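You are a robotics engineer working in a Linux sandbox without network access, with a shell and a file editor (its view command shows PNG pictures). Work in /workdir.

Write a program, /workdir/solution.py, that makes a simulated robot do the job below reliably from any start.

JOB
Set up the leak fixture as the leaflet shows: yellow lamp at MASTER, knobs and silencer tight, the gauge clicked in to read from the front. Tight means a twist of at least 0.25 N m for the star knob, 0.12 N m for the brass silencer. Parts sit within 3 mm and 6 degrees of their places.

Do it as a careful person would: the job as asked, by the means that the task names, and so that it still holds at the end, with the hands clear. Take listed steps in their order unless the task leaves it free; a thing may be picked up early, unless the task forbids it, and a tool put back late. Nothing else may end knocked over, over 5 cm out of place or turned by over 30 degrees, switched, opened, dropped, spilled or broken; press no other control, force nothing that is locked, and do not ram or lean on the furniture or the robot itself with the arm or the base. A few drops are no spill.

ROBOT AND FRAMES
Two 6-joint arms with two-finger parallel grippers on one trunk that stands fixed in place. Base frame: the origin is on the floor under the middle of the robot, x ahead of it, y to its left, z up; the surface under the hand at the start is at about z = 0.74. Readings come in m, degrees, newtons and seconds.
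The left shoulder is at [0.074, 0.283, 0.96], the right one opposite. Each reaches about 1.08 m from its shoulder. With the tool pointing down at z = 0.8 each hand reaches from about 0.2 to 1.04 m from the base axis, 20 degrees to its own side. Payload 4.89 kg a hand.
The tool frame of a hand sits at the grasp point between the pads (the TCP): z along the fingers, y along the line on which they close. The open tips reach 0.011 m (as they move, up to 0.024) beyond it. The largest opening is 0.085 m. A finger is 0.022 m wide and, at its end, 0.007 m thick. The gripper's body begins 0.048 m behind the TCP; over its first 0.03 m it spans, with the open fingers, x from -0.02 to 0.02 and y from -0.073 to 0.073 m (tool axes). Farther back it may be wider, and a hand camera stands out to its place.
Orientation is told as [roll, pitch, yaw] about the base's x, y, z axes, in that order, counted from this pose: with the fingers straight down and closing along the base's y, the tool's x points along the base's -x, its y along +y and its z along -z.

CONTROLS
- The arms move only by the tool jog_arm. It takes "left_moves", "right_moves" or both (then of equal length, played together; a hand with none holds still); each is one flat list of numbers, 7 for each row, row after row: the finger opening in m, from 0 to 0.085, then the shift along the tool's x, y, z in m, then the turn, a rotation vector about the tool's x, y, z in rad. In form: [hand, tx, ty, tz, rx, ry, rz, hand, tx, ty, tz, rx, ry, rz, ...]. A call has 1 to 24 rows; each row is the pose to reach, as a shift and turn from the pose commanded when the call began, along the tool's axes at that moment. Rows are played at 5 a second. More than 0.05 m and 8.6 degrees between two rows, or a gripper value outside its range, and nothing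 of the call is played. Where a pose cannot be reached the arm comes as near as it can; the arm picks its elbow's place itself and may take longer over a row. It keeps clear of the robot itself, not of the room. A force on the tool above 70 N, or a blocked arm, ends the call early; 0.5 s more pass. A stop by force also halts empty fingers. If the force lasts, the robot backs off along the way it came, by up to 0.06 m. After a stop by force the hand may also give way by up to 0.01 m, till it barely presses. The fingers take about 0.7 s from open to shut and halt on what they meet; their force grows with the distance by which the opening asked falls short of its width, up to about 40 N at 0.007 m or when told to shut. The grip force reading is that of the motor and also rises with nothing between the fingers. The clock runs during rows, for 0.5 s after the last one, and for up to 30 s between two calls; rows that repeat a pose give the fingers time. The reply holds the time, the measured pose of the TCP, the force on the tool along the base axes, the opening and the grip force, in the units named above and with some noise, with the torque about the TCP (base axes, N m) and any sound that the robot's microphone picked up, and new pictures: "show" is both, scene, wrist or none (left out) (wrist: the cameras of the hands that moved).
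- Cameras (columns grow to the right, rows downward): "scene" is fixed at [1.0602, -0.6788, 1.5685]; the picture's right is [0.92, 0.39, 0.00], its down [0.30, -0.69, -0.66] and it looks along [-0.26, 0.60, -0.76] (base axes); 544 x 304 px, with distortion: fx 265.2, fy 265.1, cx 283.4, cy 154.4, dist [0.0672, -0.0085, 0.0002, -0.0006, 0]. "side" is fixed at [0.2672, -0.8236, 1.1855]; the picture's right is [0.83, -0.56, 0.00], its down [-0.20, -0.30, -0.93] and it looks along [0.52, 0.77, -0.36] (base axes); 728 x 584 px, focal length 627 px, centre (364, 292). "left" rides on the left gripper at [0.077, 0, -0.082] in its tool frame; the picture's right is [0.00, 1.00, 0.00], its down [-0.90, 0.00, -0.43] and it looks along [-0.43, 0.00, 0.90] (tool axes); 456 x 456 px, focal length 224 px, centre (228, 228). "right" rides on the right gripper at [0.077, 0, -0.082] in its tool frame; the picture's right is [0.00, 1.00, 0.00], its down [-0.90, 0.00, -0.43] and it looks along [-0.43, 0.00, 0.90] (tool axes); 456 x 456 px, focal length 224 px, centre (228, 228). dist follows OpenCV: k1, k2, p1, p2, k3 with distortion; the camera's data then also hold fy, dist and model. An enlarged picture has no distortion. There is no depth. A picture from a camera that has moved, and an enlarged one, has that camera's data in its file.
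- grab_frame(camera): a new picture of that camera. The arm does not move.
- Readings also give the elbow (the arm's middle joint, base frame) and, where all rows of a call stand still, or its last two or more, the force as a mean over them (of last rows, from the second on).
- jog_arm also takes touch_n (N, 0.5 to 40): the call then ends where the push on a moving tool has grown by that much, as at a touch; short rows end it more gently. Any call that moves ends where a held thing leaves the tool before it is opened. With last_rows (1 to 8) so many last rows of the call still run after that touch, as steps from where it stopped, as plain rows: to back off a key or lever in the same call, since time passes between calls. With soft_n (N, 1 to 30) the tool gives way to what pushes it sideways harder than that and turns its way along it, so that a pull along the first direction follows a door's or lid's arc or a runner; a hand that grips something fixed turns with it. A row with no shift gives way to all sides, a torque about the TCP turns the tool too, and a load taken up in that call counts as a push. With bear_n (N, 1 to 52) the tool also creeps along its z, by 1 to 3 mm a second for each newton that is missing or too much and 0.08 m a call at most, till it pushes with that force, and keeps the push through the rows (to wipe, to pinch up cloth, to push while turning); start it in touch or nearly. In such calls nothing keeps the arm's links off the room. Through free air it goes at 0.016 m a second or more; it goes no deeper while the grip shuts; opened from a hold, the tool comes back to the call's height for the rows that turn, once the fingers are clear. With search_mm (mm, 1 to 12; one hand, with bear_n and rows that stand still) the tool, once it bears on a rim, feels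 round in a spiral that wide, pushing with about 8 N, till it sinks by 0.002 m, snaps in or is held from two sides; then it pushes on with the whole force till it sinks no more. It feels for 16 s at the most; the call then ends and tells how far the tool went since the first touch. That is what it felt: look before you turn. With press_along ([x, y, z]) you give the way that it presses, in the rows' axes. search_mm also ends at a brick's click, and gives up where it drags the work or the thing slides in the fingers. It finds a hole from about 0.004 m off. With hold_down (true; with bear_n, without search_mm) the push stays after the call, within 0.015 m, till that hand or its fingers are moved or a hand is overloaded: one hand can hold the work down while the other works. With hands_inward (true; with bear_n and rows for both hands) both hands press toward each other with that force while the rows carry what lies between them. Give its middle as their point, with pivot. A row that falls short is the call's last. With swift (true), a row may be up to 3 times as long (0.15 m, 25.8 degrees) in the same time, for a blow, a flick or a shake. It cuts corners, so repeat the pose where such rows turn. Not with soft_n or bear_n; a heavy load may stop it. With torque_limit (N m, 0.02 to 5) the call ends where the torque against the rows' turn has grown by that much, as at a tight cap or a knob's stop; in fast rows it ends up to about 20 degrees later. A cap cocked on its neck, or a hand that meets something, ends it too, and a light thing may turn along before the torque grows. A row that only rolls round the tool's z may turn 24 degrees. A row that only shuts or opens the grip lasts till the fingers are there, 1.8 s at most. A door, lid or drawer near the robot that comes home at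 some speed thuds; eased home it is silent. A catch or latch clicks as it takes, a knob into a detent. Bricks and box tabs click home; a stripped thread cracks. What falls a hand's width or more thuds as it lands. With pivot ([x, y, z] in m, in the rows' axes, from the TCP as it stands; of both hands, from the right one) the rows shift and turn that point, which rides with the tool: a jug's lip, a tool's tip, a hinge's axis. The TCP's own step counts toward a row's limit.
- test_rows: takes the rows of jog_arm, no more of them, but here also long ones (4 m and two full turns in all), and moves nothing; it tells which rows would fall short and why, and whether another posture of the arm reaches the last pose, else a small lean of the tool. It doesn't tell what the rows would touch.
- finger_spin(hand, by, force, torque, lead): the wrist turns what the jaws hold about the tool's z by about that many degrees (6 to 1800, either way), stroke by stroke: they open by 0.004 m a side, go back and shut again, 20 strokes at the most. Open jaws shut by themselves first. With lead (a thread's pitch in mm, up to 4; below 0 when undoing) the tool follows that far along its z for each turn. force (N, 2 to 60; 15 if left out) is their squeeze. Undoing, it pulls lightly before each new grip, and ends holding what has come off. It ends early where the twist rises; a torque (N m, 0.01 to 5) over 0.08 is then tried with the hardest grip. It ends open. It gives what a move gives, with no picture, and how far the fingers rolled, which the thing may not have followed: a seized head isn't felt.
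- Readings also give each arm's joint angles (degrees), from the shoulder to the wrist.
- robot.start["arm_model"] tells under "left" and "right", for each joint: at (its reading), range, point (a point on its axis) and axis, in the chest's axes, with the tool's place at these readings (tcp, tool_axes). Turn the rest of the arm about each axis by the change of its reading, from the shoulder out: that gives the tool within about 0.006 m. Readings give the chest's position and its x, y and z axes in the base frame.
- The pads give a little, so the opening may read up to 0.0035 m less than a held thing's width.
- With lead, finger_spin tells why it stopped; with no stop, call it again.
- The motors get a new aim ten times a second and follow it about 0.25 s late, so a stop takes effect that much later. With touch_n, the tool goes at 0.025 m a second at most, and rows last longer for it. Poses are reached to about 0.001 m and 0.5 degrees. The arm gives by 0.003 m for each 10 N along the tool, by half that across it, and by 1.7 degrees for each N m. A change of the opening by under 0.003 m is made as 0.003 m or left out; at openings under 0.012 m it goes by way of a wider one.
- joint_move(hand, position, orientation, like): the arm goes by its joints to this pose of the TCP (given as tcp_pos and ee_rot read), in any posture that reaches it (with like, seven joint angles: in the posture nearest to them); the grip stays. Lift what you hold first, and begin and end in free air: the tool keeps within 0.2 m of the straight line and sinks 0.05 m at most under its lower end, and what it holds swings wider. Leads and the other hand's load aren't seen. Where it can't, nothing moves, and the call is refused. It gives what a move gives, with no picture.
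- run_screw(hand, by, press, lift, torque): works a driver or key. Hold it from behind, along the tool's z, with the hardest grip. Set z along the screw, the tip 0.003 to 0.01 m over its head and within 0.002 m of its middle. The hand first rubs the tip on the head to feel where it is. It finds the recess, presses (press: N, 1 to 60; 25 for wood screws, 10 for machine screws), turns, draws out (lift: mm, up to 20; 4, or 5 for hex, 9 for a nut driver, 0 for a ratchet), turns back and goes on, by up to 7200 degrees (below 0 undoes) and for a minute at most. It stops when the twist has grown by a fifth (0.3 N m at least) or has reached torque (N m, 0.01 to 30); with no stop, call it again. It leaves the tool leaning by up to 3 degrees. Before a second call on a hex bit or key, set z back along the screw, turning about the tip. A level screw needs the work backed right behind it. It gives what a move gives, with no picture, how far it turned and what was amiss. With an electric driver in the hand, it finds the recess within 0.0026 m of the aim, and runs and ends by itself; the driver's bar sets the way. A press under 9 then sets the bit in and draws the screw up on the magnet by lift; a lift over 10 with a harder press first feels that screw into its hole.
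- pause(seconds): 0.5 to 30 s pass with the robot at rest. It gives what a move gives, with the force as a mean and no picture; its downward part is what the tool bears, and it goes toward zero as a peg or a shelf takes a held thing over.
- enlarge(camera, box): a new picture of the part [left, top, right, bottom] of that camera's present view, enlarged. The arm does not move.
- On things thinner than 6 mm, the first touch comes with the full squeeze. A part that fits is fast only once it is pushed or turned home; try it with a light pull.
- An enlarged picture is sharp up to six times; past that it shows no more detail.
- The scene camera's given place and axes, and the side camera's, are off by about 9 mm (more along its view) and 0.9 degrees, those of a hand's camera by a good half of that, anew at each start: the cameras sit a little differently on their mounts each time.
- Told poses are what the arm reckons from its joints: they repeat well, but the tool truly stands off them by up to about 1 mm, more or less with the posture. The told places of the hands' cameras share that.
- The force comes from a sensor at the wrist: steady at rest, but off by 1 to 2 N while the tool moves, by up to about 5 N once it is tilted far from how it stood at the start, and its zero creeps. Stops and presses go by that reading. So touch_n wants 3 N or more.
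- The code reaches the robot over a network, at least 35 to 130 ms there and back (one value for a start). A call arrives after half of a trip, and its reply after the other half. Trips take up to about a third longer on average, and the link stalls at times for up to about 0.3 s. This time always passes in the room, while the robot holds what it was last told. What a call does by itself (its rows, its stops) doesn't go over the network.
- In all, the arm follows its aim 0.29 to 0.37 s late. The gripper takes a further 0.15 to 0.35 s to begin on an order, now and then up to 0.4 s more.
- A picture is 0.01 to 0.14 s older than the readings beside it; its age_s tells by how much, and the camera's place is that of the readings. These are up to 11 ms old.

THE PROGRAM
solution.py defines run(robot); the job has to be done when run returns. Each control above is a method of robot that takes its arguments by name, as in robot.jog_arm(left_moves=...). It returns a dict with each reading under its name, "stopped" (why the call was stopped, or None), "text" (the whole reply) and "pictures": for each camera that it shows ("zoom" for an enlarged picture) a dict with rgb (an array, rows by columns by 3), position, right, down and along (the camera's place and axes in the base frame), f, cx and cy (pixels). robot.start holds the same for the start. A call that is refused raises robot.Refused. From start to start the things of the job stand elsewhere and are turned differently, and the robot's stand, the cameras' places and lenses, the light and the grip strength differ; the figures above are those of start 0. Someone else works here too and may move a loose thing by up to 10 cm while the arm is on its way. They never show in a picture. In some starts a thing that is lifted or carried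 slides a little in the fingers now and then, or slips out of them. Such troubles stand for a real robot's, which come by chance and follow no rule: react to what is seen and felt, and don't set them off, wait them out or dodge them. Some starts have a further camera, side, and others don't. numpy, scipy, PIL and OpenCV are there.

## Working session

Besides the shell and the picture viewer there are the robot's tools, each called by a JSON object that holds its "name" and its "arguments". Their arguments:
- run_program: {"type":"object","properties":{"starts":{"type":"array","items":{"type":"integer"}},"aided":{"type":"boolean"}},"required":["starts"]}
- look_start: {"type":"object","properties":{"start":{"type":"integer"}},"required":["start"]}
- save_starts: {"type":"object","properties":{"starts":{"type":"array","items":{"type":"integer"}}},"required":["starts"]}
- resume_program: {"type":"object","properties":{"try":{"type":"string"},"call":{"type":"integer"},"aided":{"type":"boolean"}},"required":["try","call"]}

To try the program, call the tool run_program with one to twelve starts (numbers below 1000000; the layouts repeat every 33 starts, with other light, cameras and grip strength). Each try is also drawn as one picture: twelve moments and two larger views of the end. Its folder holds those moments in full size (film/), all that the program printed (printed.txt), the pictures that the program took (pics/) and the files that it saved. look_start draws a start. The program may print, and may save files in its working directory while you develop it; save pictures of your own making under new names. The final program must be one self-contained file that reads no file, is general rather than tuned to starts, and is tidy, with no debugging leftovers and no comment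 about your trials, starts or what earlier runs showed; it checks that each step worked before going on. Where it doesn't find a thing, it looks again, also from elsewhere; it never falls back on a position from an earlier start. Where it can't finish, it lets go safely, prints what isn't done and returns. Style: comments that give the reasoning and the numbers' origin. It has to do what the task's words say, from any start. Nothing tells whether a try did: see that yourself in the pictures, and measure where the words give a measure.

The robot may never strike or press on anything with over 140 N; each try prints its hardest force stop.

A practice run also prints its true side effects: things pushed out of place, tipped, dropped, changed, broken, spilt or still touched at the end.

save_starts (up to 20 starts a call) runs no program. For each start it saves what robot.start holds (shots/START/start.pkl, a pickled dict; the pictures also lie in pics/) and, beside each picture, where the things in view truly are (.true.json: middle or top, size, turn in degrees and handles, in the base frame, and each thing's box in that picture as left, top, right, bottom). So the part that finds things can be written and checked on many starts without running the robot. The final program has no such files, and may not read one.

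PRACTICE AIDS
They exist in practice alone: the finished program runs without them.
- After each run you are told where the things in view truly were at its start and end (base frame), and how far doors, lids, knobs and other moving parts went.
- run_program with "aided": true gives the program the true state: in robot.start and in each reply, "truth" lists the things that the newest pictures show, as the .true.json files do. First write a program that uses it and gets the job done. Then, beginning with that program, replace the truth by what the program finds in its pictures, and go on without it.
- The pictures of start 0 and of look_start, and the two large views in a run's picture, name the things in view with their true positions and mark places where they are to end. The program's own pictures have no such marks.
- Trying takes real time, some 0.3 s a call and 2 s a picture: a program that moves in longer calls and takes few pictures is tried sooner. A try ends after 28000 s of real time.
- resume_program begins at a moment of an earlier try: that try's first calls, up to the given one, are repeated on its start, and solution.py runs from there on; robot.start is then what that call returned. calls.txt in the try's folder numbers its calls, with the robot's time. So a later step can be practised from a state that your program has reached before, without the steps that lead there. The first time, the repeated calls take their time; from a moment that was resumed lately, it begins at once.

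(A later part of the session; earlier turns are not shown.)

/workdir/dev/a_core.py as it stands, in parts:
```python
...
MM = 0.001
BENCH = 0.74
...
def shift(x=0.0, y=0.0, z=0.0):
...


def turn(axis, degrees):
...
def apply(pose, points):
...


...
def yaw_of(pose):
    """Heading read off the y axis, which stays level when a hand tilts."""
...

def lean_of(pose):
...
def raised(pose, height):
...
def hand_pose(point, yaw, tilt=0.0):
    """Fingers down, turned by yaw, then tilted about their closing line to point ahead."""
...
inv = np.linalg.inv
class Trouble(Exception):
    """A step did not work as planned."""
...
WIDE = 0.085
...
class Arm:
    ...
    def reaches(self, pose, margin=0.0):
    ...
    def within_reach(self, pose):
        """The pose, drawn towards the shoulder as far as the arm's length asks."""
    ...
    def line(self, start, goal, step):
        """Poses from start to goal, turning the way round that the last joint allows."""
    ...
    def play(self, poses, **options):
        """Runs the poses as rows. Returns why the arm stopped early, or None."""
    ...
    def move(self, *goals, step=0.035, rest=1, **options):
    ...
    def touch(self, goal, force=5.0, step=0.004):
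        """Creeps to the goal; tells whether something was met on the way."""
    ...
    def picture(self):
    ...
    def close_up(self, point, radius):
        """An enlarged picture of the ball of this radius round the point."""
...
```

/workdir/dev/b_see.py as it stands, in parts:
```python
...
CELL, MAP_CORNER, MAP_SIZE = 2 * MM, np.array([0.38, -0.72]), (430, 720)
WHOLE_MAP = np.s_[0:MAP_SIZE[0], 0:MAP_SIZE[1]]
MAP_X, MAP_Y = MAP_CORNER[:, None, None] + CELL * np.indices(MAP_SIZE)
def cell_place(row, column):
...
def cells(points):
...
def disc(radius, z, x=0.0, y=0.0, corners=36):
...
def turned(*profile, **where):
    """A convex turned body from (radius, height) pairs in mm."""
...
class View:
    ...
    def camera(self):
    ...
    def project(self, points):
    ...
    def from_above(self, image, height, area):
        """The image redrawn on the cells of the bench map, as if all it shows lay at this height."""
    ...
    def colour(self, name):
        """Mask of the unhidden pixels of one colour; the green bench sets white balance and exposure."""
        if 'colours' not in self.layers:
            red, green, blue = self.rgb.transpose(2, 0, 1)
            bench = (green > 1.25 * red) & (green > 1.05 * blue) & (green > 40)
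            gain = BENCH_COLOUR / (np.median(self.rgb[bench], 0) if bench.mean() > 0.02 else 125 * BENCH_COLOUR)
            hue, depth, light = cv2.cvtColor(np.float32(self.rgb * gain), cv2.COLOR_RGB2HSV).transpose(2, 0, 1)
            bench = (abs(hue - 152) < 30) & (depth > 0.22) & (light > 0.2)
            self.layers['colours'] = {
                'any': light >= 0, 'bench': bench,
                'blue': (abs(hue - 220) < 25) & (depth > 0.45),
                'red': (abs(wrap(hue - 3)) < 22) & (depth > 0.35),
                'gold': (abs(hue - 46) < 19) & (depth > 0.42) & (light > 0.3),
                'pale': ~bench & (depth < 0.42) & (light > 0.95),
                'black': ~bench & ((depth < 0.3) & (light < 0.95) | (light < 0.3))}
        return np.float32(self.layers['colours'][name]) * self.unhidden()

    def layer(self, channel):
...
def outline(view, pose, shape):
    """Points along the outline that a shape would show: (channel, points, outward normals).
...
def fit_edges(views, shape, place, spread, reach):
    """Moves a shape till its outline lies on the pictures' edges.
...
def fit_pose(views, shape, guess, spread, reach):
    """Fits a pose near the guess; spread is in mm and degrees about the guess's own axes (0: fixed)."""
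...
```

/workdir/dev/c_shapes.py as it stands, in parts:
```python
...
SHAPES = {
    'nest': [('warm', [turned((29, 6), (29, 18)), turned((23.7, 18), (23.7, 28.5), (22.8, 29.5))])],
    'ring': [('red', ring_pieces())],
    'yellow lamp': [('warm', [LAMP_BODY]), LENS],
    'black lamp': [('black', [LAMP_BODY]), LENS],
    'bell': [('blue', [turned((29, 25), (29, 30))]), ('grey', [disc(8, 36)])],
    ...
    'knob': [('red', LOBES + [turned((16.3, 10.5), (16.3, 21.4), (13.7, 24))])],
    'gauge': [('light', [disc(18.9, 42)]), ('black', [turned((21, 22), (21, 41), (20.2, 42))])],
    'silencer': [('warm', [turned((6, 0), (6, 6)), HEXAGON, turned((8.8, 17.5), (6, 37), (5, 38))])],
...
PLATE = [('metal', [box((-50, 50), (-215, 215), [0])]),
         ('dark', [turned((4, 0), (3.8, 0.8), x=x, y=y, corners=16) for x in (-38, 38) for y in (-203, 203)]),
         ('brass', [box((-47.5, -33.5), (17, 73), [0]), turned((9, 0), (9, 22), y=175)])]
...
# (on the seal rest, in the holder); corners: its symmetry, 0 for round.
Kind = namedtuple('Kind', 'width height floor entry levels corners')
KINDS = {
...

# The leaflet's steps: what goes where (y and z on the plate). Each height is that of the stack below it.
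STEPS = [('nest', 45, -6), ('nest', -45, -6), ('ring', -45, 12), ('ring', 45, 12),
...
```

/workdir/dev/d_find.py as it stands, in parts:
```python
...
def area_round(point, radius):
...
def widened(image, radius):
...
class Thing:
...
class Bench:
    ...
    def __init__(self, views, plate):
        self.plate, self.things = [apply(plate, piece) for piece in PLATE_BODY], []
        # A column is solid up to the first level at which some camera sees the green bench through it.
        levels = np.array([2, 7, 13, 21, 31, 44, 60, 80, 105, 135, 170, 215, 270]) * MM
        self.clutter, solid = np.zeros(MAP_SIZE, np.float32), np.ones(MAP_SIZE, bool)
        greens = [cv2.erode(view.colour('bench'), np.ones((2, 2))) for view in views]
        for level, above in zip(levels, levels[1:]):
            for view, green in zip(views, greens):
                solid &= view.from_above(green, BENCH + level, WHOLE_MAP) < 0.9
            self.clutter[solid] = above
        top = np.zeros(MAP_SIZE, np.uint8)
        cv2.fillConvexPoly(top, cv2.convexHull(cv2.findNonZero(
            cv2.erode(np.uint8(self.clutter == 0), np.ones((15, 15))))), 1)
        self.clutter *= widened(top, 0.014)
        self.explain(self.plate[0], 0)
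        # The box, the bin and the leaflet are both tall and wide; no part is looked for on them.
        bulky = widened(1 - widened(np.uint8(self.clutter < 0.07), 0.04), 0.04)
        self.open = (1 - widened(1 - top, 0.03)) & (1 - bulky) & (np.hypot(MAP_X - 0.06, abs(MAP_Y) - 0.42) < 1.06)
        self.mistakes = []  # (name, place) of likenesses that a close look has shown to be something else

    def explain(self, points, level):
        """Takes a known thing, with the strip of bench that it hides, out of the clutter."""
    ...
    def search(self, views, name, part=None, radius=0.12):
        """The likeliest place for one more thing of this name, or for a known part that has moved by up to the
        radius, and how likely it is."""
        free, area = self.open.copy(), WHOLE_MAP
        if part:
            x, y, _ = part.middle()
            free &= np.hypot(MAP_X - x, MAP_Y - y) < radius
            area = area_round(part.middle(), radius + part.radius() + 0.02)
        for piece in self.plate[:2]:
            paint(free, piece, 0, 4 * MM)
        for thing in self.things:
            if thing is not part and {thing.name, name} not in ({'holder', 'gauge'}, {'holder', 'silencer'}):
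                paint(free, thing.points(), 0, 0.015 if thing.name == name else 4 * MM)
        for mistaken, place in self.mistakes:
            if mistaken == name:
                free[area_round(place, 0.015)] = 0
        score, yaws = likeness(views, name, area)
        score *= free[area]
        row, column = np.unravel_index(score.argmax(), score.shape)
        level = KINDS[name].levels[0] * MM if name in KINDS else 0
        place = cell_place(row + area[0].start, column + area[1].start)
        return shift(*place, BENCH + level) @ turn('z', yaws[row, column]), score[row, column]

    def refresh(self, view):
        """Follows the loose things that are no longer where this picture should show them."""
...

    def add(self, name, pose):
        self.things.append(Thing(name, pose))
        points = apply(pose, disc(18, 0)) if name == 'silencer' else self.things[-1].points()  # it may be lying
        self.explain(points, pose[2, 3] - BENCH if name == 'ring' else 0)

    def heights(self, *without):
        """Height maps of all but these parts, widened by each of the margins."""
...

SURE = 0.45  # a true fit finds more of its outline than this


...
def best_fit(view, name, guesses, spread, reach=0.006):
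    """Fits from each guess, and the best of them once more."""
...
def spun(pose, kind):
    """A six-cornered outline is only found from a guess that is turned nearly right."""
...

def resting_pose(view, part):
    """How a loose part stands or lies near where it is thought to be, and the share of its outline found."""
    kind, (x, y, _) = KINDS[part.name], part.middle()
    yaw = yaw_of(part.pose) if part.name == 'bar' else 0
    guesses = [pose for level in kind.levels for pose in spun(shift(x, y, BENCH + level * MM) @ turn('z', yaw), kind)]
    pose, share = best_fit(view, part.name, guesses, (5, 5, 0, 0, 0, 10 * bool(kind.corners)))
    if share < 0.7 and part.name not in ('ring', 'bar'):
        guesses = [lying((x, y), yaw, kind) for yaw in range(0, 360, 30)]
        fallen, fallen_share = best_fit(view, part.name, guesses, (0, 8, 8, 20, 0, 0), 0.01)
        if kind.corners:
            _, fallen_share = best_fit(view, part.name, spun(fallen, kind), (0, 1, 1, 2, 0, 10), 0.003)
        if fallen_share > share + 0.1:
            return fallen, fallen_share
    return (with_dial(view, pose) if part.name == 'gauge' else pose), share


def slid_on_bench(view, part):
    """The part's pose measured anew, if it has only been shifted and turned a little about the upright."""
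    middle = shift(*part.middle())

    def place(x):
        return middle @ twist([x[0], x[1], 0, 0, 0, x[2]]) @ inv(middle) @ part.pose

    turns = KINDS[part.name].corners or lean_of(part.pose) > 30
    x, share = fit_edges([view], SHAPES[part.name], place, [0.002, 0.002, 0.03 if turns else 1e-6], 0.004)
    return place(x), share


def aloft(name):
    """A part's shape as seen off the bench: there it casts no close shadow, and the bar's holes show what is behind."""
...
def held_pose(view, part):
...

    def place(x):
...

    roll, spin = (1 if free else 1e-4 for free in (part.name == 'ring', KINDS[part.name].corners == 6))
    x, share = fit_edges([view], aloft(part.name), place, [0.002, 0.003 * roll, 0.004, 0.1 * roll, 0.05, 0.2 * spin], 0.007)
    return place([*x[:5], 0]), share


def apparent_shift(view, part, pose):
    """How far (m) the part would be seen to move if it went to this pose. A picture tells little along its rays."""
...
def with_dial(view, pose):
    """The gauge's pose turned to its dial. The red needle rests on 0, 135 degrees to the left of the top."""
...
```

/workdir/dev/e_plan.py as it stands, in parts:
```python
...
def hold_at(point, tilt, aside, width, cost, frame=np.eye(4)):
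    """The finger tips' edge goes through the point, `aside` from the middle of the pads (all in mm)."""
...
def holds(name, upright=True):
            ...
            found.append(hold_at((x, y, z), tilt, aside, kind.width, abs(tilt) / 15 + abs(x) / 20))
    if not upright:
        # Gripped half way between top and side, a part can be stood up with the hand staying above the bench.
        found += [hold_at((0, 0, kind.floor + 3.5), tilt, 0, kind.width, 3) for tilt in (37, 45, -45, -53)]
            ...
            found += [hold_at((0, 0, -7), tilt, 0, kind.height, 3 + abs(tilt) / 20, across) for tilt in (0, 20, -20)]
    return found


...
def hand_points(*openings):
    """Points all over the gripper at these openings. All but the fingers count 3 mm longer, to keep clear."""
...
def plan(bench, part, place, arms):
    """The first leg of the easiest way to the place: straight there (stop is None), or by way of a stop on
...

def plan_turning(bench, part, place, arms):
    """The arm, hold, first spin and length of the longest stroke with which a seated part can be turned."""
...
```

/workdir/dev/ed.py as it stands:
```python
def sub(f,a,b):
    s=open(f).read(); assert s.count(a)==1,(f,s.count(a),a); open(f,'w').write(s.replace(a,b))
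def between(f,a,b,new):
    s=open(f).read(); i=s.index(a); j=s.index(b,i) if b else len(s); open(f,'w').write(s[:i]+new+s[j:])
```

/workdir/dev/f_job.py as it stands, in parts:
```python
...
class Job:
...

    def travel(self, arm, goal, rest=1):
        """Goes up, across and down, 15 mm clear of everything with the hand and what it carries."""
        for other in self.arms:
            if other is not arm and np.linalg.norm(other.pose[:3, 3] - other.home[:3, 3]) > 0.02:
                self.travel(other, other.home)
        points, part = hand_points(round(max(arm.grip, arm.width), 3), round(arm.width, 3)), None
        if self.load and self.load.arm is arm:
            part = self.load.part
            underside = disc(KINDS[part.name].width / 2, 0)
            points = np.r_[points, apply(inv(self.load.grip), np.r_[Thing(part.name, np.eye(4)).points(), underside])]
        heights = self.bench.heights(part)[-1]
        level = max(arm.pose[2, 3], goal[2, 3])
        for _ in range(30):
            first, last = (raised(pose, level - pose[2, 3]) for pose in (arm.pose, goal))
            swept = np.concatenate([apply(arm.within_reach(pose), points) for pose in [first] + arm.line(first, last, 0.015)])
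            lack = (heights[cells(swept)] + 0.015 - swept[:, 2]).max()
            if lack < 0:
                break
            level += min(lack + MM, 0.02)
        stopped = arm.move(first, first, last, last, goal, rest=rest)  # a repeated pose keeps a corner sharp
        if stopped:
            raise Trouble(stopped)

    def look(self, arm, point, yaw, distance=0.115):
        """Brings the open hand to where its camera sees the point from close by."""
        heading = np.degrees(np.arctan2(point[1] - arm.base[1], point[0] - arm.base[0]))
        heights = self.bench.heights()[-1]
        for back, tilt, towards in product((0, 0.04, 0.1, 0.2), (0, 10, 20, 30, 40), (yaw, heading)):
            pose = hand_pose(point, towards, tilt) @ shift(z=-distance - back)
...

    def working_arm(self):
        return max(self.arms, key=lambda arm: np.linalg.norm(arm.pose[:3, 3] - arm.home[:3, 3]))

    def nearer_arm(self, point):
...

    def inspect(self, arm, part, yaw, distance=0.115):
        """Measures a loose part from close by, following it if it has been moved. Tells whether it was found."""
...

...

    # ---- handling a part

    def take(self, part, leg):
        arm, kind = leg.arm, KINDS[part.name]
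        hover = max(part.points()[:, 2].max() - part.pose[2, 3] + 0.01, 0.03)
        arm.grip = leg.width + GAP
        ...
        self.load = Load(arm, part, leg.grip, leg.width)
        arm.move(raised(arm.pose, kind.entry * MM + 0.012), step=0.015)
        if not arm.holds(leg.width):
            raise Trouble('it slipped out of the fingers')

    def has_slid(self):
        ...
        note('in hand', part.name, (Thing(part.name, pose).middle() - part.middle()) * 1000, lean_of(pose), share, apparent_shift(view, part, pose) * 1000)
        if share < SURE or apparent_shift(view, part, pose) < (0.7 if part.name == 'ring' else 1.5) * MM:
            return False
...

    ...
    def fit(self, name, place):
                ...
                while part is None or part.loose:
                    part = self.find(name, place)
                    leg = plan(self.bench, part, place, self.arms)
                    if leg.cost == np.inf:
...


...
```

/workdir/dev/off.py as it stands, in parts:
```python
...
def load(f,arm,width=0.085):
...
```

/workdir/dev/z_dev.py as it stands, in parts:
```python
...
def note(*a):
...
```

```bash
cd /workdir/dev && python3 - <<'E'
from ed import *
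# ---------------- colours
sub('b_see.py',"""                'pale': ~bench & (depth < 0.42) & (light > 0.95),
""","""                'pale': ~bench & (depth < 0.42) & (light > 0.95),
                'beige': (abs(hue - 52) < 25) & (abs(depth - 0.3) < 0.15) & (light > 0.6),
                'dark': ~bench & (depth < 0.4) & (light < 0.6),
""")
# ---------------- shapes
sub('c_shapes.py',"""    'nest': [('warm', [turned((29, 6), (29, 18)), turned((23.7, 18), (23.7, 28.5), (22.8, 29.5))])],""",
"""    'nest': [('warm', [turned((29, 6), (29, 18)), turned((23.7, 18), (23.7, 28.5), (22.8, 29.5))])],""")
sub('c_shapes.py',"""    'gauge': [('light', [disc(18.9, 42)]), ('black', [turned((21, 22), (21, 41), (20.2, 42))])],""",
"""    'gauge': [('black', [turned((21, 22), (21, 41), (20.2, 42))]), ('light', [disc(18.9, 42)])],""")
between('c_shapes.py',"Kind = namedtuple","# The leaflet's steps","""Kind = namedtuple('Kind', 'width height floor entry levels corners colour')
KINDS = {
    'nest': Kind(58, 29.5, 8, 6, [0], 0, 'beige'),
    'ring': Kind(5, 5, 0.6, 11.5, [12, 0], 0, 'red'),
    'yellow lamp': Kind(37, 26, 13, 11.5, [0], 0, 'gold'),
    'black lamp': Kind(37, 26, 13, 11.5, [0], 0, 'dark'),
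    'bell': Kind(58, 36, 8, 21, [0], 0, 'blue'),
    'bar': Kind(28, 14, 1.5, 21, [0], 2, 'dark'),
    'knob': Kind(37, 24, 9, 6.5, [0], 6, 'red'),
    'gauge': Kind(42, 42, 21, 14, [6, 0], 0, 'dark'),
    'silencer': Kind(22, 38, 7.5, 5.5, [14, 0], 6, 'gold'),
}
FLAT = ('ring', 'bar')  # either face of these may be up

""")
# ---------------- finding
sub('d_find.py','''    def add(self, name, pose):''','''    def stray(self, view, name, near, radius):
        """The middle of a patch of the part's colour that nothing known accounts for, the nearer the better.
        It is given at the height of `near`; None if there is no such patch within the radius."""
        colour = KINDS[name].colour
        known = [apply(view.arm.plate, piece) for piece in PLATE[2][1] if colour == 'gold']
        known += [thing.points() for thing in self.things
                  if (KINDS[thing.name].colour if thing.name in KINDS else 'beige') == colour]
        mask = view.colour(colour)
        for points in known:
            if apply(inv(view.camera()), points)[:, 2].min() > 0.03:
                hull = cv2.convexHull(np.int32(view.project(points)))
                cv2.polylines(cv2.fillConvexPoly(mask, hull, 0), [hull], True, 0, 7)
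        patches = view.from_above(cv2.erode(mask, np.ones((2, 2))), near[2], WHOLE_MAP) * self.open
        for mistaken, place in self.mistakes:
            if mistaken == name:
                patches[area_round(place, 0.03)] = 0
        blur = 0.7 * Thing(name, np.eye(4)).radius()
        area = cv2.GaussianBlur(np.float32(patches), (0, 0), blur / CELL) * 2 * np.pi * blur ** 2
        distance = np.hypot(MAP_X - near[0], MAP_Y - near[1])
        peaks = (area == widened(area, 0.006)) & (area > 1e-4) & (distance < radius)  # the silencer shows 4 cm2
        best = np.unravel_index(np.argmax(peaks * np.minimum(area, 5e-4) / (distance + 0.03)), MAP_SIZE)
        return np.array([*cell_place(*best), near[2]]) if peaks.any() else None

    def add(self, name, pose):''')
between('d_find.py','def resting_pose(view, part):','def slid_on_bench(','''def standing_pose(view, part):
    """How a part stands on the bench near where it is thought to be, and the share of its outline found."""
    kind, (x, y, _) = KINDS[part.name], part.middle()
    yaw = yaw_of(part.pose) if part.name == 'bar' else 0
    guesses = [pose for level in kind.levels for pose in spun(shift(x, y, BENCH + level * MM) @ turn('z', yaw), kind)]
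    pose, share = best_fit(view, part.name, guesses, (5, 5, 0, 0, 0, 10 * bool(kind.corners)))
    return (with_dial(view, pose) if part.name == 'gauge' else pose), share


def fallen_pose(views, name, spots):
    """How a part lies, in whatever way and on whatever it has fallen, and the share of its outline found.
    The spots lie on each view's ray to the middle of its colour."""
    kind = KINDS[name]
    rays = [(spot - view.camera()[:3, 3]) / np.linalg.norm(spot - view.camera()[:3, 3]) for view, spot in zip(views, spots)]
    across = [np.eye(3) - np.outer(ray, ray) for ray in rays]
    meeting = np.linalg.solve(sum(across), sum(part @ spot for part, spot in zip(across, spots)))
    middle = np.concatenate(SHAPES[name][0][1]).mean(0)
    shape = [(channel, [piece - middle for piece in pieces]) for channel, pieces in SHAPES[name]]
    if name == 'bar':
        attitudes = product(range(0, 180, 6), (0, -12, 12), [0])
    else:
        leans = (25,) if name == 'ring' else (40, 90, 140)
        attitudes = [(0, 0), (0, 0 if name == 'ring' else 180), *product(range(0, 360, 45), leans)]
        attitudes = [(*attitude, spin) for attitude in attitudes for spin in ((0, 30) if kind.corners else [0])]
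    spread = (5, 5, 5, 15, 15, 15 * bool(kind.corners))

    def merit(fit):
        """Of two fits that both lie on edges, the one that explains more of them is the true one."""
        pose, share = fit
        ends = [disc(kind.width / 4, z) - middle for z in (0, kind.height)]
        if apply(pose, np.concatenate(ends + shape[0][1]))[:, 2].min() < BENCH - 4 * MM:
            return -np.inf
        return (share - 0.3) * sum(len(points) for view in views for _, points, _ in outline(view, pose, shape))

    fits = [fit_pose(views, shape, shift(*meeting) @ turn('z', yaw) @ turn('y', lean) @ turn('z', spin), spread, 0.009)
            for yaw, lean, spin in attitudes]
    pose, share = max((fit_pose(views, shape, pose, spread, 0.004) for pose, _ in sorted(fits, key=merit)[-4:]), key=merit)
    pose = pose @ shift(*-middle)
    return (with_dial(views[-1], pose) if name == 'gauge' else pose), share


''')
sub('d_find.py','''    roll, spin = (1 if free else 1e-4 for free in (part.name == 'ring', KINDS[part.name].corners == 6))
    x, share = fit_edges([view], aloft(part.name), place, [0.002, 0.003 * roll, 0.004, 0.1 * roll, 0.05, 0.2 * spin], 0.007)
''','''    sideways, roll = (0.003, 0.1) if part.name == 'ring' else (0.0007, 1e-5)
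    spin = 0.2 if KINDS[part.name].corners == 6 else 1e-5
    x, share = fit_edges([view], aloft(part.name), place, [0.003, sideways, 0.003, roll, 0.04, spin], 0.007)
''')
sub('d_find.py','''SURE = 0.45  # a true fit finds more of its outline than this
''','''# The share of its outline that a true fit finds: of any thing, and of a part that stands free on the bench.
SURE, CLEAR = 0.45, 0.68
''')
# ---------------- holds
between('e_plan.py','    if not upright:\n        # Gripped half','    return found','''    if not upright and name not in FLAT:
        # Gripped half way between its end and its side, a part can be given a quarter turn with the hand
        # staying above the bench: from its head onto its side, and from its side onto its foot.
        found += [hold_at((0, 0, kind.floor + 3.5), tilt, 0, kind.width, 3) for tilt in (37, 45, -45, -53)]
        found += [hold_at((0, 0, kind.height - 8.5), tilt, 0, kind.width, 3) for tilt in (135, 143, -135, -127)]
        found += [hold_at((5 * np.sign(tilt), 0, kind.floor + 5), tilt, 0, kind.width, 3) for tilt in (70, 90, 110, -70, -90, -110)]
        if name == 'silencer':  # end to end, to get it away from a wall
            across = shift(z=kind.height * MM / 2) @ turn('x', 90)
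            found += [hold_at((0, 0, -7 + abs(tilt) / 8), tilt, aside, kind.height, 3 + abs(tilt) / 20 + abs(aside) / 8, across)
                      for tilt in (0, 20, -20) for aside in (0, 7, -7)]
''')
sub('e_plan.py',"    if not upright:\n        stops +=","    if not upright and part.name not in FLAT:\n        stops +=")
sub('e_plan.py','''def plan_turning(''','''def detour(arm, start, goal, taken):
    """How far the middle of a way should bulge out (x, y) to keep over bare bench, where a part that slips
    lands soft and flat."""
    bulges = np.array(list(product(np.arange(-5, 6) * 0.04, repeat=2)))
    t = np.linspace(0, 1, 60)[:, None]
    ways = start[:2] + (goal[:2] - start[:2]) * t + 4 * t * (1 - t) * bulges[:, None]
    far = np.linalg.norm(ways - arm.base[:2], axis=-1)
    beyond = (far > max(0.85, far[0, 0], far[0, -1])) | (ways[..., 0] < 0.5) | (abs(ways[..., 1] - 0.2 * arm.sign) > 0.42)
    costs = (1 + 4 * taken[cells(ways)] + 20 * beyond)[:, 1:] * np.linalg.norm(np.diff(ways, axis=1), axis=-1)
    return bulges[costs.sum(1).argmin()]


def route(arm, goal, points, heights, low):
    """Rows that take the hand (and these points, in its frame) up, across and down to the goal, 15 mm clear of
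    everything. A low route keeps close over the bench."""
    start = arm.pose
    bulge = detour(arm, start[:3, 3], goal[:3, 3], widened(np.uint8(heights > BENCH + 3 * MM), 0.02)) if low else np.zeros(2)
    level = (min if low else max)(start[2, 3], goal[2, 3])
    first, last = (raised(pose, level - pose[2, 3]) for pose in (start, goal))
    way = np.linalg.norm(last[:3, 3] - first[:3, 3])
    poses = [first] + arm.line(first, last, 0.03 * (way + MM) / (way + MM + 4 * np.linalg.norm(bulge)))
    poses = [shift(*4 * t * (1 - t) * bulge) @ pose for t, pose in zip(np.linspace(0, 1, len(poses)), poses)]
    swept = [apply(arm.within_reach(pose), points) for pose in poses]
    lacks = np.array([max(0, (heights[cells(there)] + 0.015 - there[:, 2]).max()) for there in swept])
    lacks[[0, -1]] = np.maximum(lacks[[0, -1]], [start[2, 3] - level, goal[2, 3] - level])
    # The arm lags and cuts corners, so each height is kept for a row on either side, and left by 25 mm a row.
    rows_apart = abs(np.arange(len(poses)) - np.arange(len(poses))[:, None])
    lifts = (lacks - 0.025 * np.maximum(rows_apart - 1, 0)).max(1)
    poses = [raised(pose, lift) for pose, lift in zip(poses, lifts)]
    return arm.line(start, poses[0], 0.03) + poses + poses[-1:] + arm.line(poses[-1], goal, 0.03)


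def plan_turning(''')
# ---------------- job
between('f_job.py','    def travel(self','    def working_arm(','''    def travel(self, arm, goal, rest=1):
        """Takes one hand to the goal, once the other is out of the way."""
        for other in self.arms:
            if other is not arm and np.linalg.norm(other.pose[:3, 3] - other.home[:3, 3]) > 0.02:
                self.travel(other, other.home)
        points, part = hand_points(round(max(arm.grip, arm.width), 3), round(arm.width, 3)), None
        if self.load and self.load.arm is arm:
            part = self.load.part
            ends = [disc(KINDS[part.name].width / 2, z) for z in (0, KINDS[part.name].height)]
            points = np.r_[points, apply(inv(self.load.grip), np.concatenate([Thing(part.name, np.eye(4)).points(), *ends]))]
        poses = route(arm, goal, points, self.bench.heights(part)[-1], low=part is not None)
        stopped = arm.play([arm.within_reach(pose) for pose in poses + [goal] * rest])
        if stopped:
            raise Trouble(stopped)

    def look(self, arm, point, yaw, distance=0.115):
        """Brings the open hand to where its camera sees the point from close by."""
        heading = np.degrees(np.arctan2(point[1] - arm.base[1], point[0] - arm.base[0]))
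        heights = self.bench.heights()[-1]
        for towards, back, tilt in product((yaw, heading), (0, 0.04, 0.1, 0.2), (0, 10, 20, 30, 40)):
            pose = hand_pose(point, towards, tilt) @ shift(z=-distance - back)
            points = apply(pose, hand_points(WIDE))
            if arm.reaches(pose) and (points[:, 2] > heights[cells(points)] + 0.01).all():
                break
        arm.grip = WIDE
        self.travel(arm, pose, rest=2)

''')
between('f_job.py','    def inspect(self','    # ---- handling a part','''    def inspect(self, arm, part, yaw):
        """Measures a standing part from close by, following it if it has been moved. Tells whether it was found."""
        for _ in range(3):
            expected = part.middle()
            self.look(arm, expected, yaw)
            self.bench.refresh(arm.picture())
            if np.linalg.norm(part.middle() - expected) < 0.03:
                break
        view = arm.close_up(part.middle(), part.radius() + 0.018)
        pose, share = standing_pose(view, part)
        note('inspect', part.name, part.pose[:3, 3], pose[:3, 3], yaw_of(pose), lean_of(pose), share)
        if share > CLEAR:
            part.pose = pose
        return share > CLEAR

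    def examine(self, name, point):
        """Measures from two sides a part that may lie in any way. Returns it, or None if it isn't there."""
        arm, views, spots, radius = self.nearer_arm(point), [], [], Thing(name, np.eye(4)).radius()
        for yaw in (50 * arm.sign, -50 * arm.sign):
            self.look(arm, point, yaw, 0.1 + radius)
            spots.append(self.bench.stray(arm.picture(), name, point, 0.06))
            if spots[-1] is None:
                return None
            views.append(arm.close_up(spots[-1], radius + 0.02))
        pose, share = fallen_pose(views, name, spots)
        part, view = Thing(name, pose), views
        note('examine', name, part.middle(), yaw_of(pose), lean_of(pose), share, spots)
        return part if share > SURE else None

    def hunt(self, name, last_seen):
        """Looks for a part round its last place, and then all over the bench."""
        places = [np.array([x, y, BENCH]) for y in (0.15, 0.45, -0.15, -0.45) for x in (0.88, 0.6)]
        self.bench.mistakes.clear()
        for point in places if last_seen is None else [last_seen, *sorted(places, key=lambda place: np.linalg.norm(place - last_seen))]:
            arm, point = self.nearer_arm(point), np.array([*point[:2], BENCH + 0.025])
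            self.look(arm, point, 0, 0.22)
            view = arm.picture()
            self.bench.refresh(view)
            for _ in range(3):
                spot = self.bench.stray(view, name, point, 0.25)
                note('hunt', name, point, spot)
                if spot is None:
                    break
                part = self.examine(name, spot)
                if part:
                    return self.bench.add(name, part.pose)
                self.bench.mistakes.append((name, spot))
        raise Trouble('it was not found')

    def find(self, name, place, part):
        """The part, freshly measured. With none given, a loose one of this name: of two, that on the side of its place."""
        parts = [thing for thing in self.bench.things if thing.name == name and thing.loose]
        if not parts:
            return self.hunt(name, None)
        if part not in parts:
            part = max(parts, key=lambda part: part.pose[1, 3] * place[1, 3])
        if lean_of(part.pose) < 30:
            leg = plan(self.bench, part, place, self.arms)
            arm, yaw = (leg.arm, yaw_of(part.pose @ leg.grip)) if leg.cost < np.inf else (self.nearer_arm(part.middle()), 0)
            if self.inspect(arm, part, yaw):
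                return part
        self.bench.things.remove(part)
        return self.hunt(name, part.middle())

''')
sub('d_find.py',"""        self.explain(points, pose[2, 3] - BENCH if name == 'ring' else 0)
""","""        self.explain(points, pose[2, 3] - BENCH if name == 'ring' else 0)
        return self.things[-1]
""")
sub('d_find.py','''        for mistaken, place in self.mistakes:
            if mistaken == name:
                free[area_round(place, 0.015)] = 0
        score, yaws''','''        score, yaws''')
sub('d_find.py',"# (name, place) of likenesses that a close look has shown to be something else","# where a close look has shown a patch of colour to be something else")
sub('d_find.py','''        for mistaken, place in self.mistakes:
            if mistaken == name:
                patches[area_round(place, 0.03)] = 0
''','''        for place in self.mistakes:
            patches[area_round(place, 0.03)] = 0
''')
sub('f_job.py',"self.bench.mistakes.append((name, spot))","self.bench.mistakes.append(spot)")
sub('f_job.py',"apparent_shift(view, part, pose) < (0.7 if part.name == 'ring' else 1.5) * MM:","apparent_shift(view, part, pose) < 0.7 * MM + part.radius() / 100:")
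sub('f_job.py','''        arm.move(raised(arm.pose, kind.entry * MM + 0.012), step=0.015)
''','''        if arm.touch(raised(arm.pose, 0.018), 12):
            raise Trouble('it does not come loose')
''')
sub('f_job.py',"        arm, kind = leg.arm, KINDS[part.name]\n        hover = max(part.points()[:, 2].max() - part.pose[2, 3] + 0.01, 0.03)","        arm = leg.arm\n        hover = max(np.ptp(part.points()[:, 2]) + 0.01, 0.03)")
sub('f_job.py',"part = self.find(name, place)\n","part = self.find(name, place, part)\n")
E
sed -n '/^    def take/,/^    def has_slid/p' f_job.py
```

```text
    def take(self, part, leg):
        arm = leg.arm
        hover = max(np.ptp(part.points()[:, 2]) + 0.01, 0.03)
        arm.grip = leg.width + GAP
        self.travel(arm, raised(part.pose @ leg.grip, hover), rest=2)
        # A last look, since someone may have moved it while the hand was on its way.
        view = arm.close_up(part.middle(), part.radius() + 0.01)
        pose, share = slid_on_bench(view, part)
        note('hover', part.name, (pose[:3, 3] - part.pose[:3, 3]) * 1000, yaw_of(pose) - yaw_of(part.pose), share)
        if share < SURE:
            raise Trouble('it is not where it was seen')
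        part.pose = pose
        grasp = part.pose @ leg.grip
        arm.settle(raised(grasp, hover))
        if arm.touch(grasp) and arm.pose[2, 3] > grasp[2, 3] + 2 * MM:
            raise Trouble('the fingers met something on the way down')
        arm.set_grip(0)
        if not arm.holds(leg.width):
            raise Trouble('the fingers did not close on it')
        self.load = Load(arm, part, leg.grip, leg.width)
        if arm.touch(raised(arm.pose, 0.018), 12):
            raise Trouble('it does not come loose')
        if not arm.holds(leg.width):
            raise Trouble('it slipped out of the fingers')

    def has_slid(self):
```

```bash
cd /workdir/dev && ls && wc -l *.py && cat mk && cat a_core.py
```

```text
a_core.py
b_see.py
ba.py
ba0.json
ba1.json
ba2.py
ba3.py
ba4.py
c_shapes.py
d_find.py
e1.py
e2.py
e3.py
e_plan.py
ed.py
f_job.py
fast.py
lib0.py
m.py
mk
mont.py
mount0.pkl
odd
off.py
ortho.py
replay.py
t1.py
t10.py
t11.py
t12.py
t13.py
t14.py
t15.py
t16.py
t17.py
t18.py
t19.py
t2.py
t20.py
t21.py
t3.py
t4.py
t5.py
t6.py
t7.py
t8.py
t9.py
vt.py
x1.py
x2.py
x3.py
x4.py
x5.py
x6.py
x_common.py
z_dev.py
   220 a_core.py
   245 b_see.py
    94 ba.py
    20 ba2.py
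    19 ba3.py
    22 ba4.py
    65 c_shapes.py
   335 d_find.py
    28 e1.py
    22 e2.py
    19 e3.py
   162 e_plan.py
     4 ed.py
   449 f_job.py
     1 fast.py
    38 lib0.py
    18 m.py
    18 mont.py
    42 off.py
    26 ortho.py
    23 replay.py
    21 t1.py
    10 t10.py
    16 t11.py
     7 t12.py
    33 t13.py
    18 t14.py
    15 t15.py
    24 t16.py
    15 t17.py
    14 t18.py
    14 t19.py
    23 t2.py
    10 t20.py
    20 t21.py
     5 t3.py
    24 t4.py
    19 t5.py
    11 t6.py
    50 t7.py
    16 t8.py
    30 t9.py
    29 vt.py
    19 x1.py
    21 x2.py
    13 x3.py
    55 x4.py
    20 x5.py
    22 x6.py
    48 x_common.py
    56 z_dev.py
  2548 total
#!/bin/bash
cd /workdir/dev; cat a_core.py b_see.py c_shapes.py d_find.py e_plan.py f_job.py z_dev.py $1 > ../solution.py; python3 -m pyflakes ../solution.py 2>/dev/null || python3 -m py_compile ../solution.py; date
from collections import namedtuple
from copy import copy
from functools import cache
from itertools import combinations, product

import cv2
import numpy as np
from scipy.optimize import least_squares
from scipy.spatial.transform import Rotation

MM = 0.001
BENCH = 0.74
UP = np.array([0.0, 0.0, 1.0])


# ---------------------------------------------------------------- poses (4 x 4 matrices)

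def shift(x=0.0, y=0.0, z=0.0):
    pose = np.eye(4)
    pose[:3, 3] = x, y, z
    return pose


def turn(axis, degrees):
    i, j = {'x': (1, 2), 'y': (2, 0), 'z': (0, 1)}[axis]
    pose = np.eye(4)
    pose[i, i] = pose[j, j] = np.cos(np.radians(degrees))
    pose[j, i] = np.sin(np.radians(degrees))
    pose[i, j] = -pose[j, i]
    return pose


def twist(vector):
    """Pose from a shift and a rotation vector."""
    pose = shift(*vector[:3])
    pose[:3, :3] = cv2.Rodrigues(np.array(vector[3:6], float))[0]
    return pose


def untwist(pose):
    return np.r_[pose[:3, 3], Rotation.from_matrix(pose[:3, :3]).as_rotvec()]


def apply(pose, points):
    return np.asarray(points) @ pose[:3, :3].T + pose[:3, 3]


def wrap(degrees, period=360):
    return (degrees + period / 2) % period - period / 2


def yaw_of(pose):
    """Heading read off the y axis, which stays level when a hand tilts."""
    return np.degrees(np.arctan2(-pose[0, 1], pose[1, 1]))


def lean_of(pose):
    return np.degrees(np.arccos(np.clip(pose[2, 2], -1, 1)))


def raised(pose, height):
    return shift(z=height) @ pose


def hand_pose(point, yaw, tilt=0.0):
    """Fingers down, turned by yaw, then tilted about their closing line to point ahead."""
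    return shift(*point) @ turn('z', yaw) @ turn('y', 180 - tilt)


inv = np.linalg.inv


class Trouble(Exception):
    """A step did not work as planned."""


# ---------------------------------------------------------------- the arms

WIDE = 0.085
CAMERA = shift(0.0766, 0, -0.0818) @ turn('y', -25.44) @ turn('z', 90)


def tip_depth(opening):
    """How far the finger tips reach beyond the TCP (measured by touching the bench)."""
    return np.interp(opening / MM, [0, 6, 20, 37, 48, 58, 70, 85],
                     [23.9, 24.2, 24.1, 22.8, 21.2, 19.2, 16.2, 11.0]) * MM


class Arm:
    # Link lengths from robot.start['arm_model']: upper arm and forearm together, the sideways
    # offset of the wrist, and the two wrist links.
    LINKS, OFFSET, WRIST, TOOL = 0.817, 0.134, 0.100, 0.242
    STRETCH = 0.811  # leaves the elbow bent by 14 degrees, where the arm still tracks well
    ROLL = 168       # the last joint ends at 175 degrees

    def __init__(self, robot, side):
        self.robot, self.side = robot, side
        self.sign = 1 if side == 'left' else -1
        self.base = np.array([0.06, 0.42 * self.sign, 0.96])
        self.home = hand_pose((0.6, 0.45 * self.sign, 1.04), 0)
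        self.plate = None  # the plate's pose as this arm reckons it
        self.mount = np.eye(4)  # how the camera truly sits against its told place
        self.lens = robot.start['pictures'].get(side) or robot.grab_frame(camera=side)['pictures'][side]
        self.read(robot.start)
        self.grip = min(WIDE, self.width)

    def read(self, reply):
        self.reply = reply
        self.pose = shift(*reply[self.side + '_tcp_pos'])
        roll, pitch, yaw = reply[self.side + '_ee_rot']
        self.pose = self.pose @ turn('z', yaw) @ turn('y', pitch) @ turn('x', roll) @ turn('y', 180)
        self.width = reply[self.side + '_width']
        self.force = np.array(reply.get(self.side + '_mean force', reply[self.side + '_contact_force']))
        self.moment = np.array(reply[self.side + '_moment'])
        log(self)
        return reply['stopped']

    def posture(self, pose):
        """Distance from shoulder to wrist, and the last joint's angle, for one or many poses."""
        along = pose[..., :3, 2]
        wrist = pose[..., :3, 3] - self.TOOL * along - self.base
        radius = np.maximum(np.hypot(wrist[..., 0], wrist[..., 1]), self.OFFSET)
        heading = np.arctan2(wrist[..., 1], wrist[..., 0]) + self.sign * np.arcsin(self.OFFSET / radius)
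        across = np.stack([-np.sin(heading), np.cos(heading), 0 * heading], -1)
        ahead = np.cross(along, across)
        ahead /= np.linalg.norm(ahead, axis=-1, keepdims=True)
        wrist = wrist - self.WRIST * ahead + self.sign * self.OFFSET * across
        roll = np.arctan2(-(ahead * pose[..., :3, 1]).sum(-1), -(ahead * pose[..., :3, 0]).sum(-1))
        return np.linalg.norm(wrist, axis=-1), np.degrees(roll)

    def reaches(self, pose, margin=0.0):
        stretch, roll = self.posture(pose)
        return (stretch < self.STRETCH - margin) & (np.abs(roll) < self.ROLL)

    def within_reach(self, pose):
        """The pose, drawn towards the shoulder as far as the arm's length asks."""
        for _ in range(4):
            excess = self.posture(pose)[0] - self.STRETCH
            if excess <= 0:
                break
            inward = (self.base - pose[:3, 3]) * [1, 1, 0]
            pose = shift(*inward * excess / np.linalg.norm(inward)) @ pose
        return pose

    def line(self, start, goal, step):
        """Poses from start to goal, turning the way round that the last joint allows."""
        swing = wrap(yaw_of(goal) - yaw_of(start))
        roll = self.posture(goal)[1] - self.posture(start)[1]
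        swing += 360 * round((roll - swing) / 360)
        first, last = turn('z', -yaw_of(start)) @ start, turn('z', -yaw_of(goal)) @ goal
        first[:3, 3] = last[:3, 3] = 0
        tilt = untwist(inv(first) @ last)
        way = goal[:3, 3] - start[:3, 3]
        angle = np.hypot(swing, np.degrees(np.linalg.norm(tilt)))
        count = int(max(np.linalg.norm(way) / step, angle / 7.5)) + 1
        return [shift(*start[:3, 3] + way * t) @ turn('z', yaw_of(start) + swing * t) @ first @ twist(tilt * t)
                for t in np.arange(1, count + 1) / count]

    def play(self, poses, **options):
        """Runs the poses as rows. Returns why the arm stopped early, or None."""
        origin = self.pose
        for at in range(0, len(poses), 23):
            chunk = poses[at:at + 23]
            rows = [float(v) for pose in chunk for v in (self.grip, *untwist(inv(origin) @ pose))]
            stopped = self.read(self.robot.jog_arm(**{self.side + '_moves': rows}, **options))
            if stopped:
                return stopped
            origin = chunk[-1]
        return None

    def move(self, *goals, step=0.035, rest=1, **options):
        poses, start = [], self.pose
        for goal in goals:
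            poses += self.line(start, goal, step)
            start = goal
        return self.play([self.within_reach(pose) for pose in poses + [start] * rest], **options)

    def settle(self, goal):
        """Trims away the millimetre by which a long move may miss."""
        for _ in range(2):
            error = untwist(inv(self.pose) @ goal)
            if np.linalg.norm(error[:3]) < 0.3 * MM and np.linalg.norm(error[3:]) < 0.005:
                break
            self.move(goal, rest=2)

        self.grip = float(np.clip(opening, 0, WIDE))
        return self.play([self.pose] * 2)

    def holds(self, width):
        """Whether the shut fingers have a thing this wide between them; the pads give by up to 3.5 mm."""
        note('holds', self.width * 1000, width * 1000, self.reply[self.side + '_grip_force'])
        return max(width - 4.5 * MM, MM) < self.width < width + 2.5 * MM

    def touch(self, goal, force=5.0, step=0.004):
        """Creeps to the goal; tells whether something was met on the way."""
        return bool(self.move(goal, step=step, touch_n=force))

    def bear(self, force, rows=4, **options):
        """Presses straight down with this force, then takes back what the arm has given (0.3 mm a newton)."""
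        free = self.force[2]
        self.play([self.pose] * rows, bear_n=force, press_along=[float(v) for v in -self.pose[2, :3]], **options)
        heard = self.reply.get('heard') or ''
        self.play([raised(self.pose, 0.3 * MM * max(self.force[2] - free - 2, 0))] * 2)
        return heard

    def picture(self):
        return View(self.robot.grab_frame(camera=self.side)['pictures'][self.side], self)

    def close_up(self, point, radius):
        """An enlarged picture of the ball of this radius round the point."""
        lens = self.lens
        size = lens['rgb'].shape[0]
        x, y, z = apply(inv(self.pose @ CAMERA @ self.mount), point)
        half = np.clip(lens['f'] * radius * np.linalg.norm([x, y, z]) / z ** 2, size / 12, size / 2)
        u, v = np.clip([lens['cx'] + lens['f'] * x / z, lens['cy'] + lens['f'] * y / z], half, size - half)
        box = [int(u - half), int(v - half), int(u - half) + int(2 * half), int(v - half) + int(2 * half)]
        return View(self.robot.enlarge(camera=self.side, box=box)['pictures']['zoom'], self)
```

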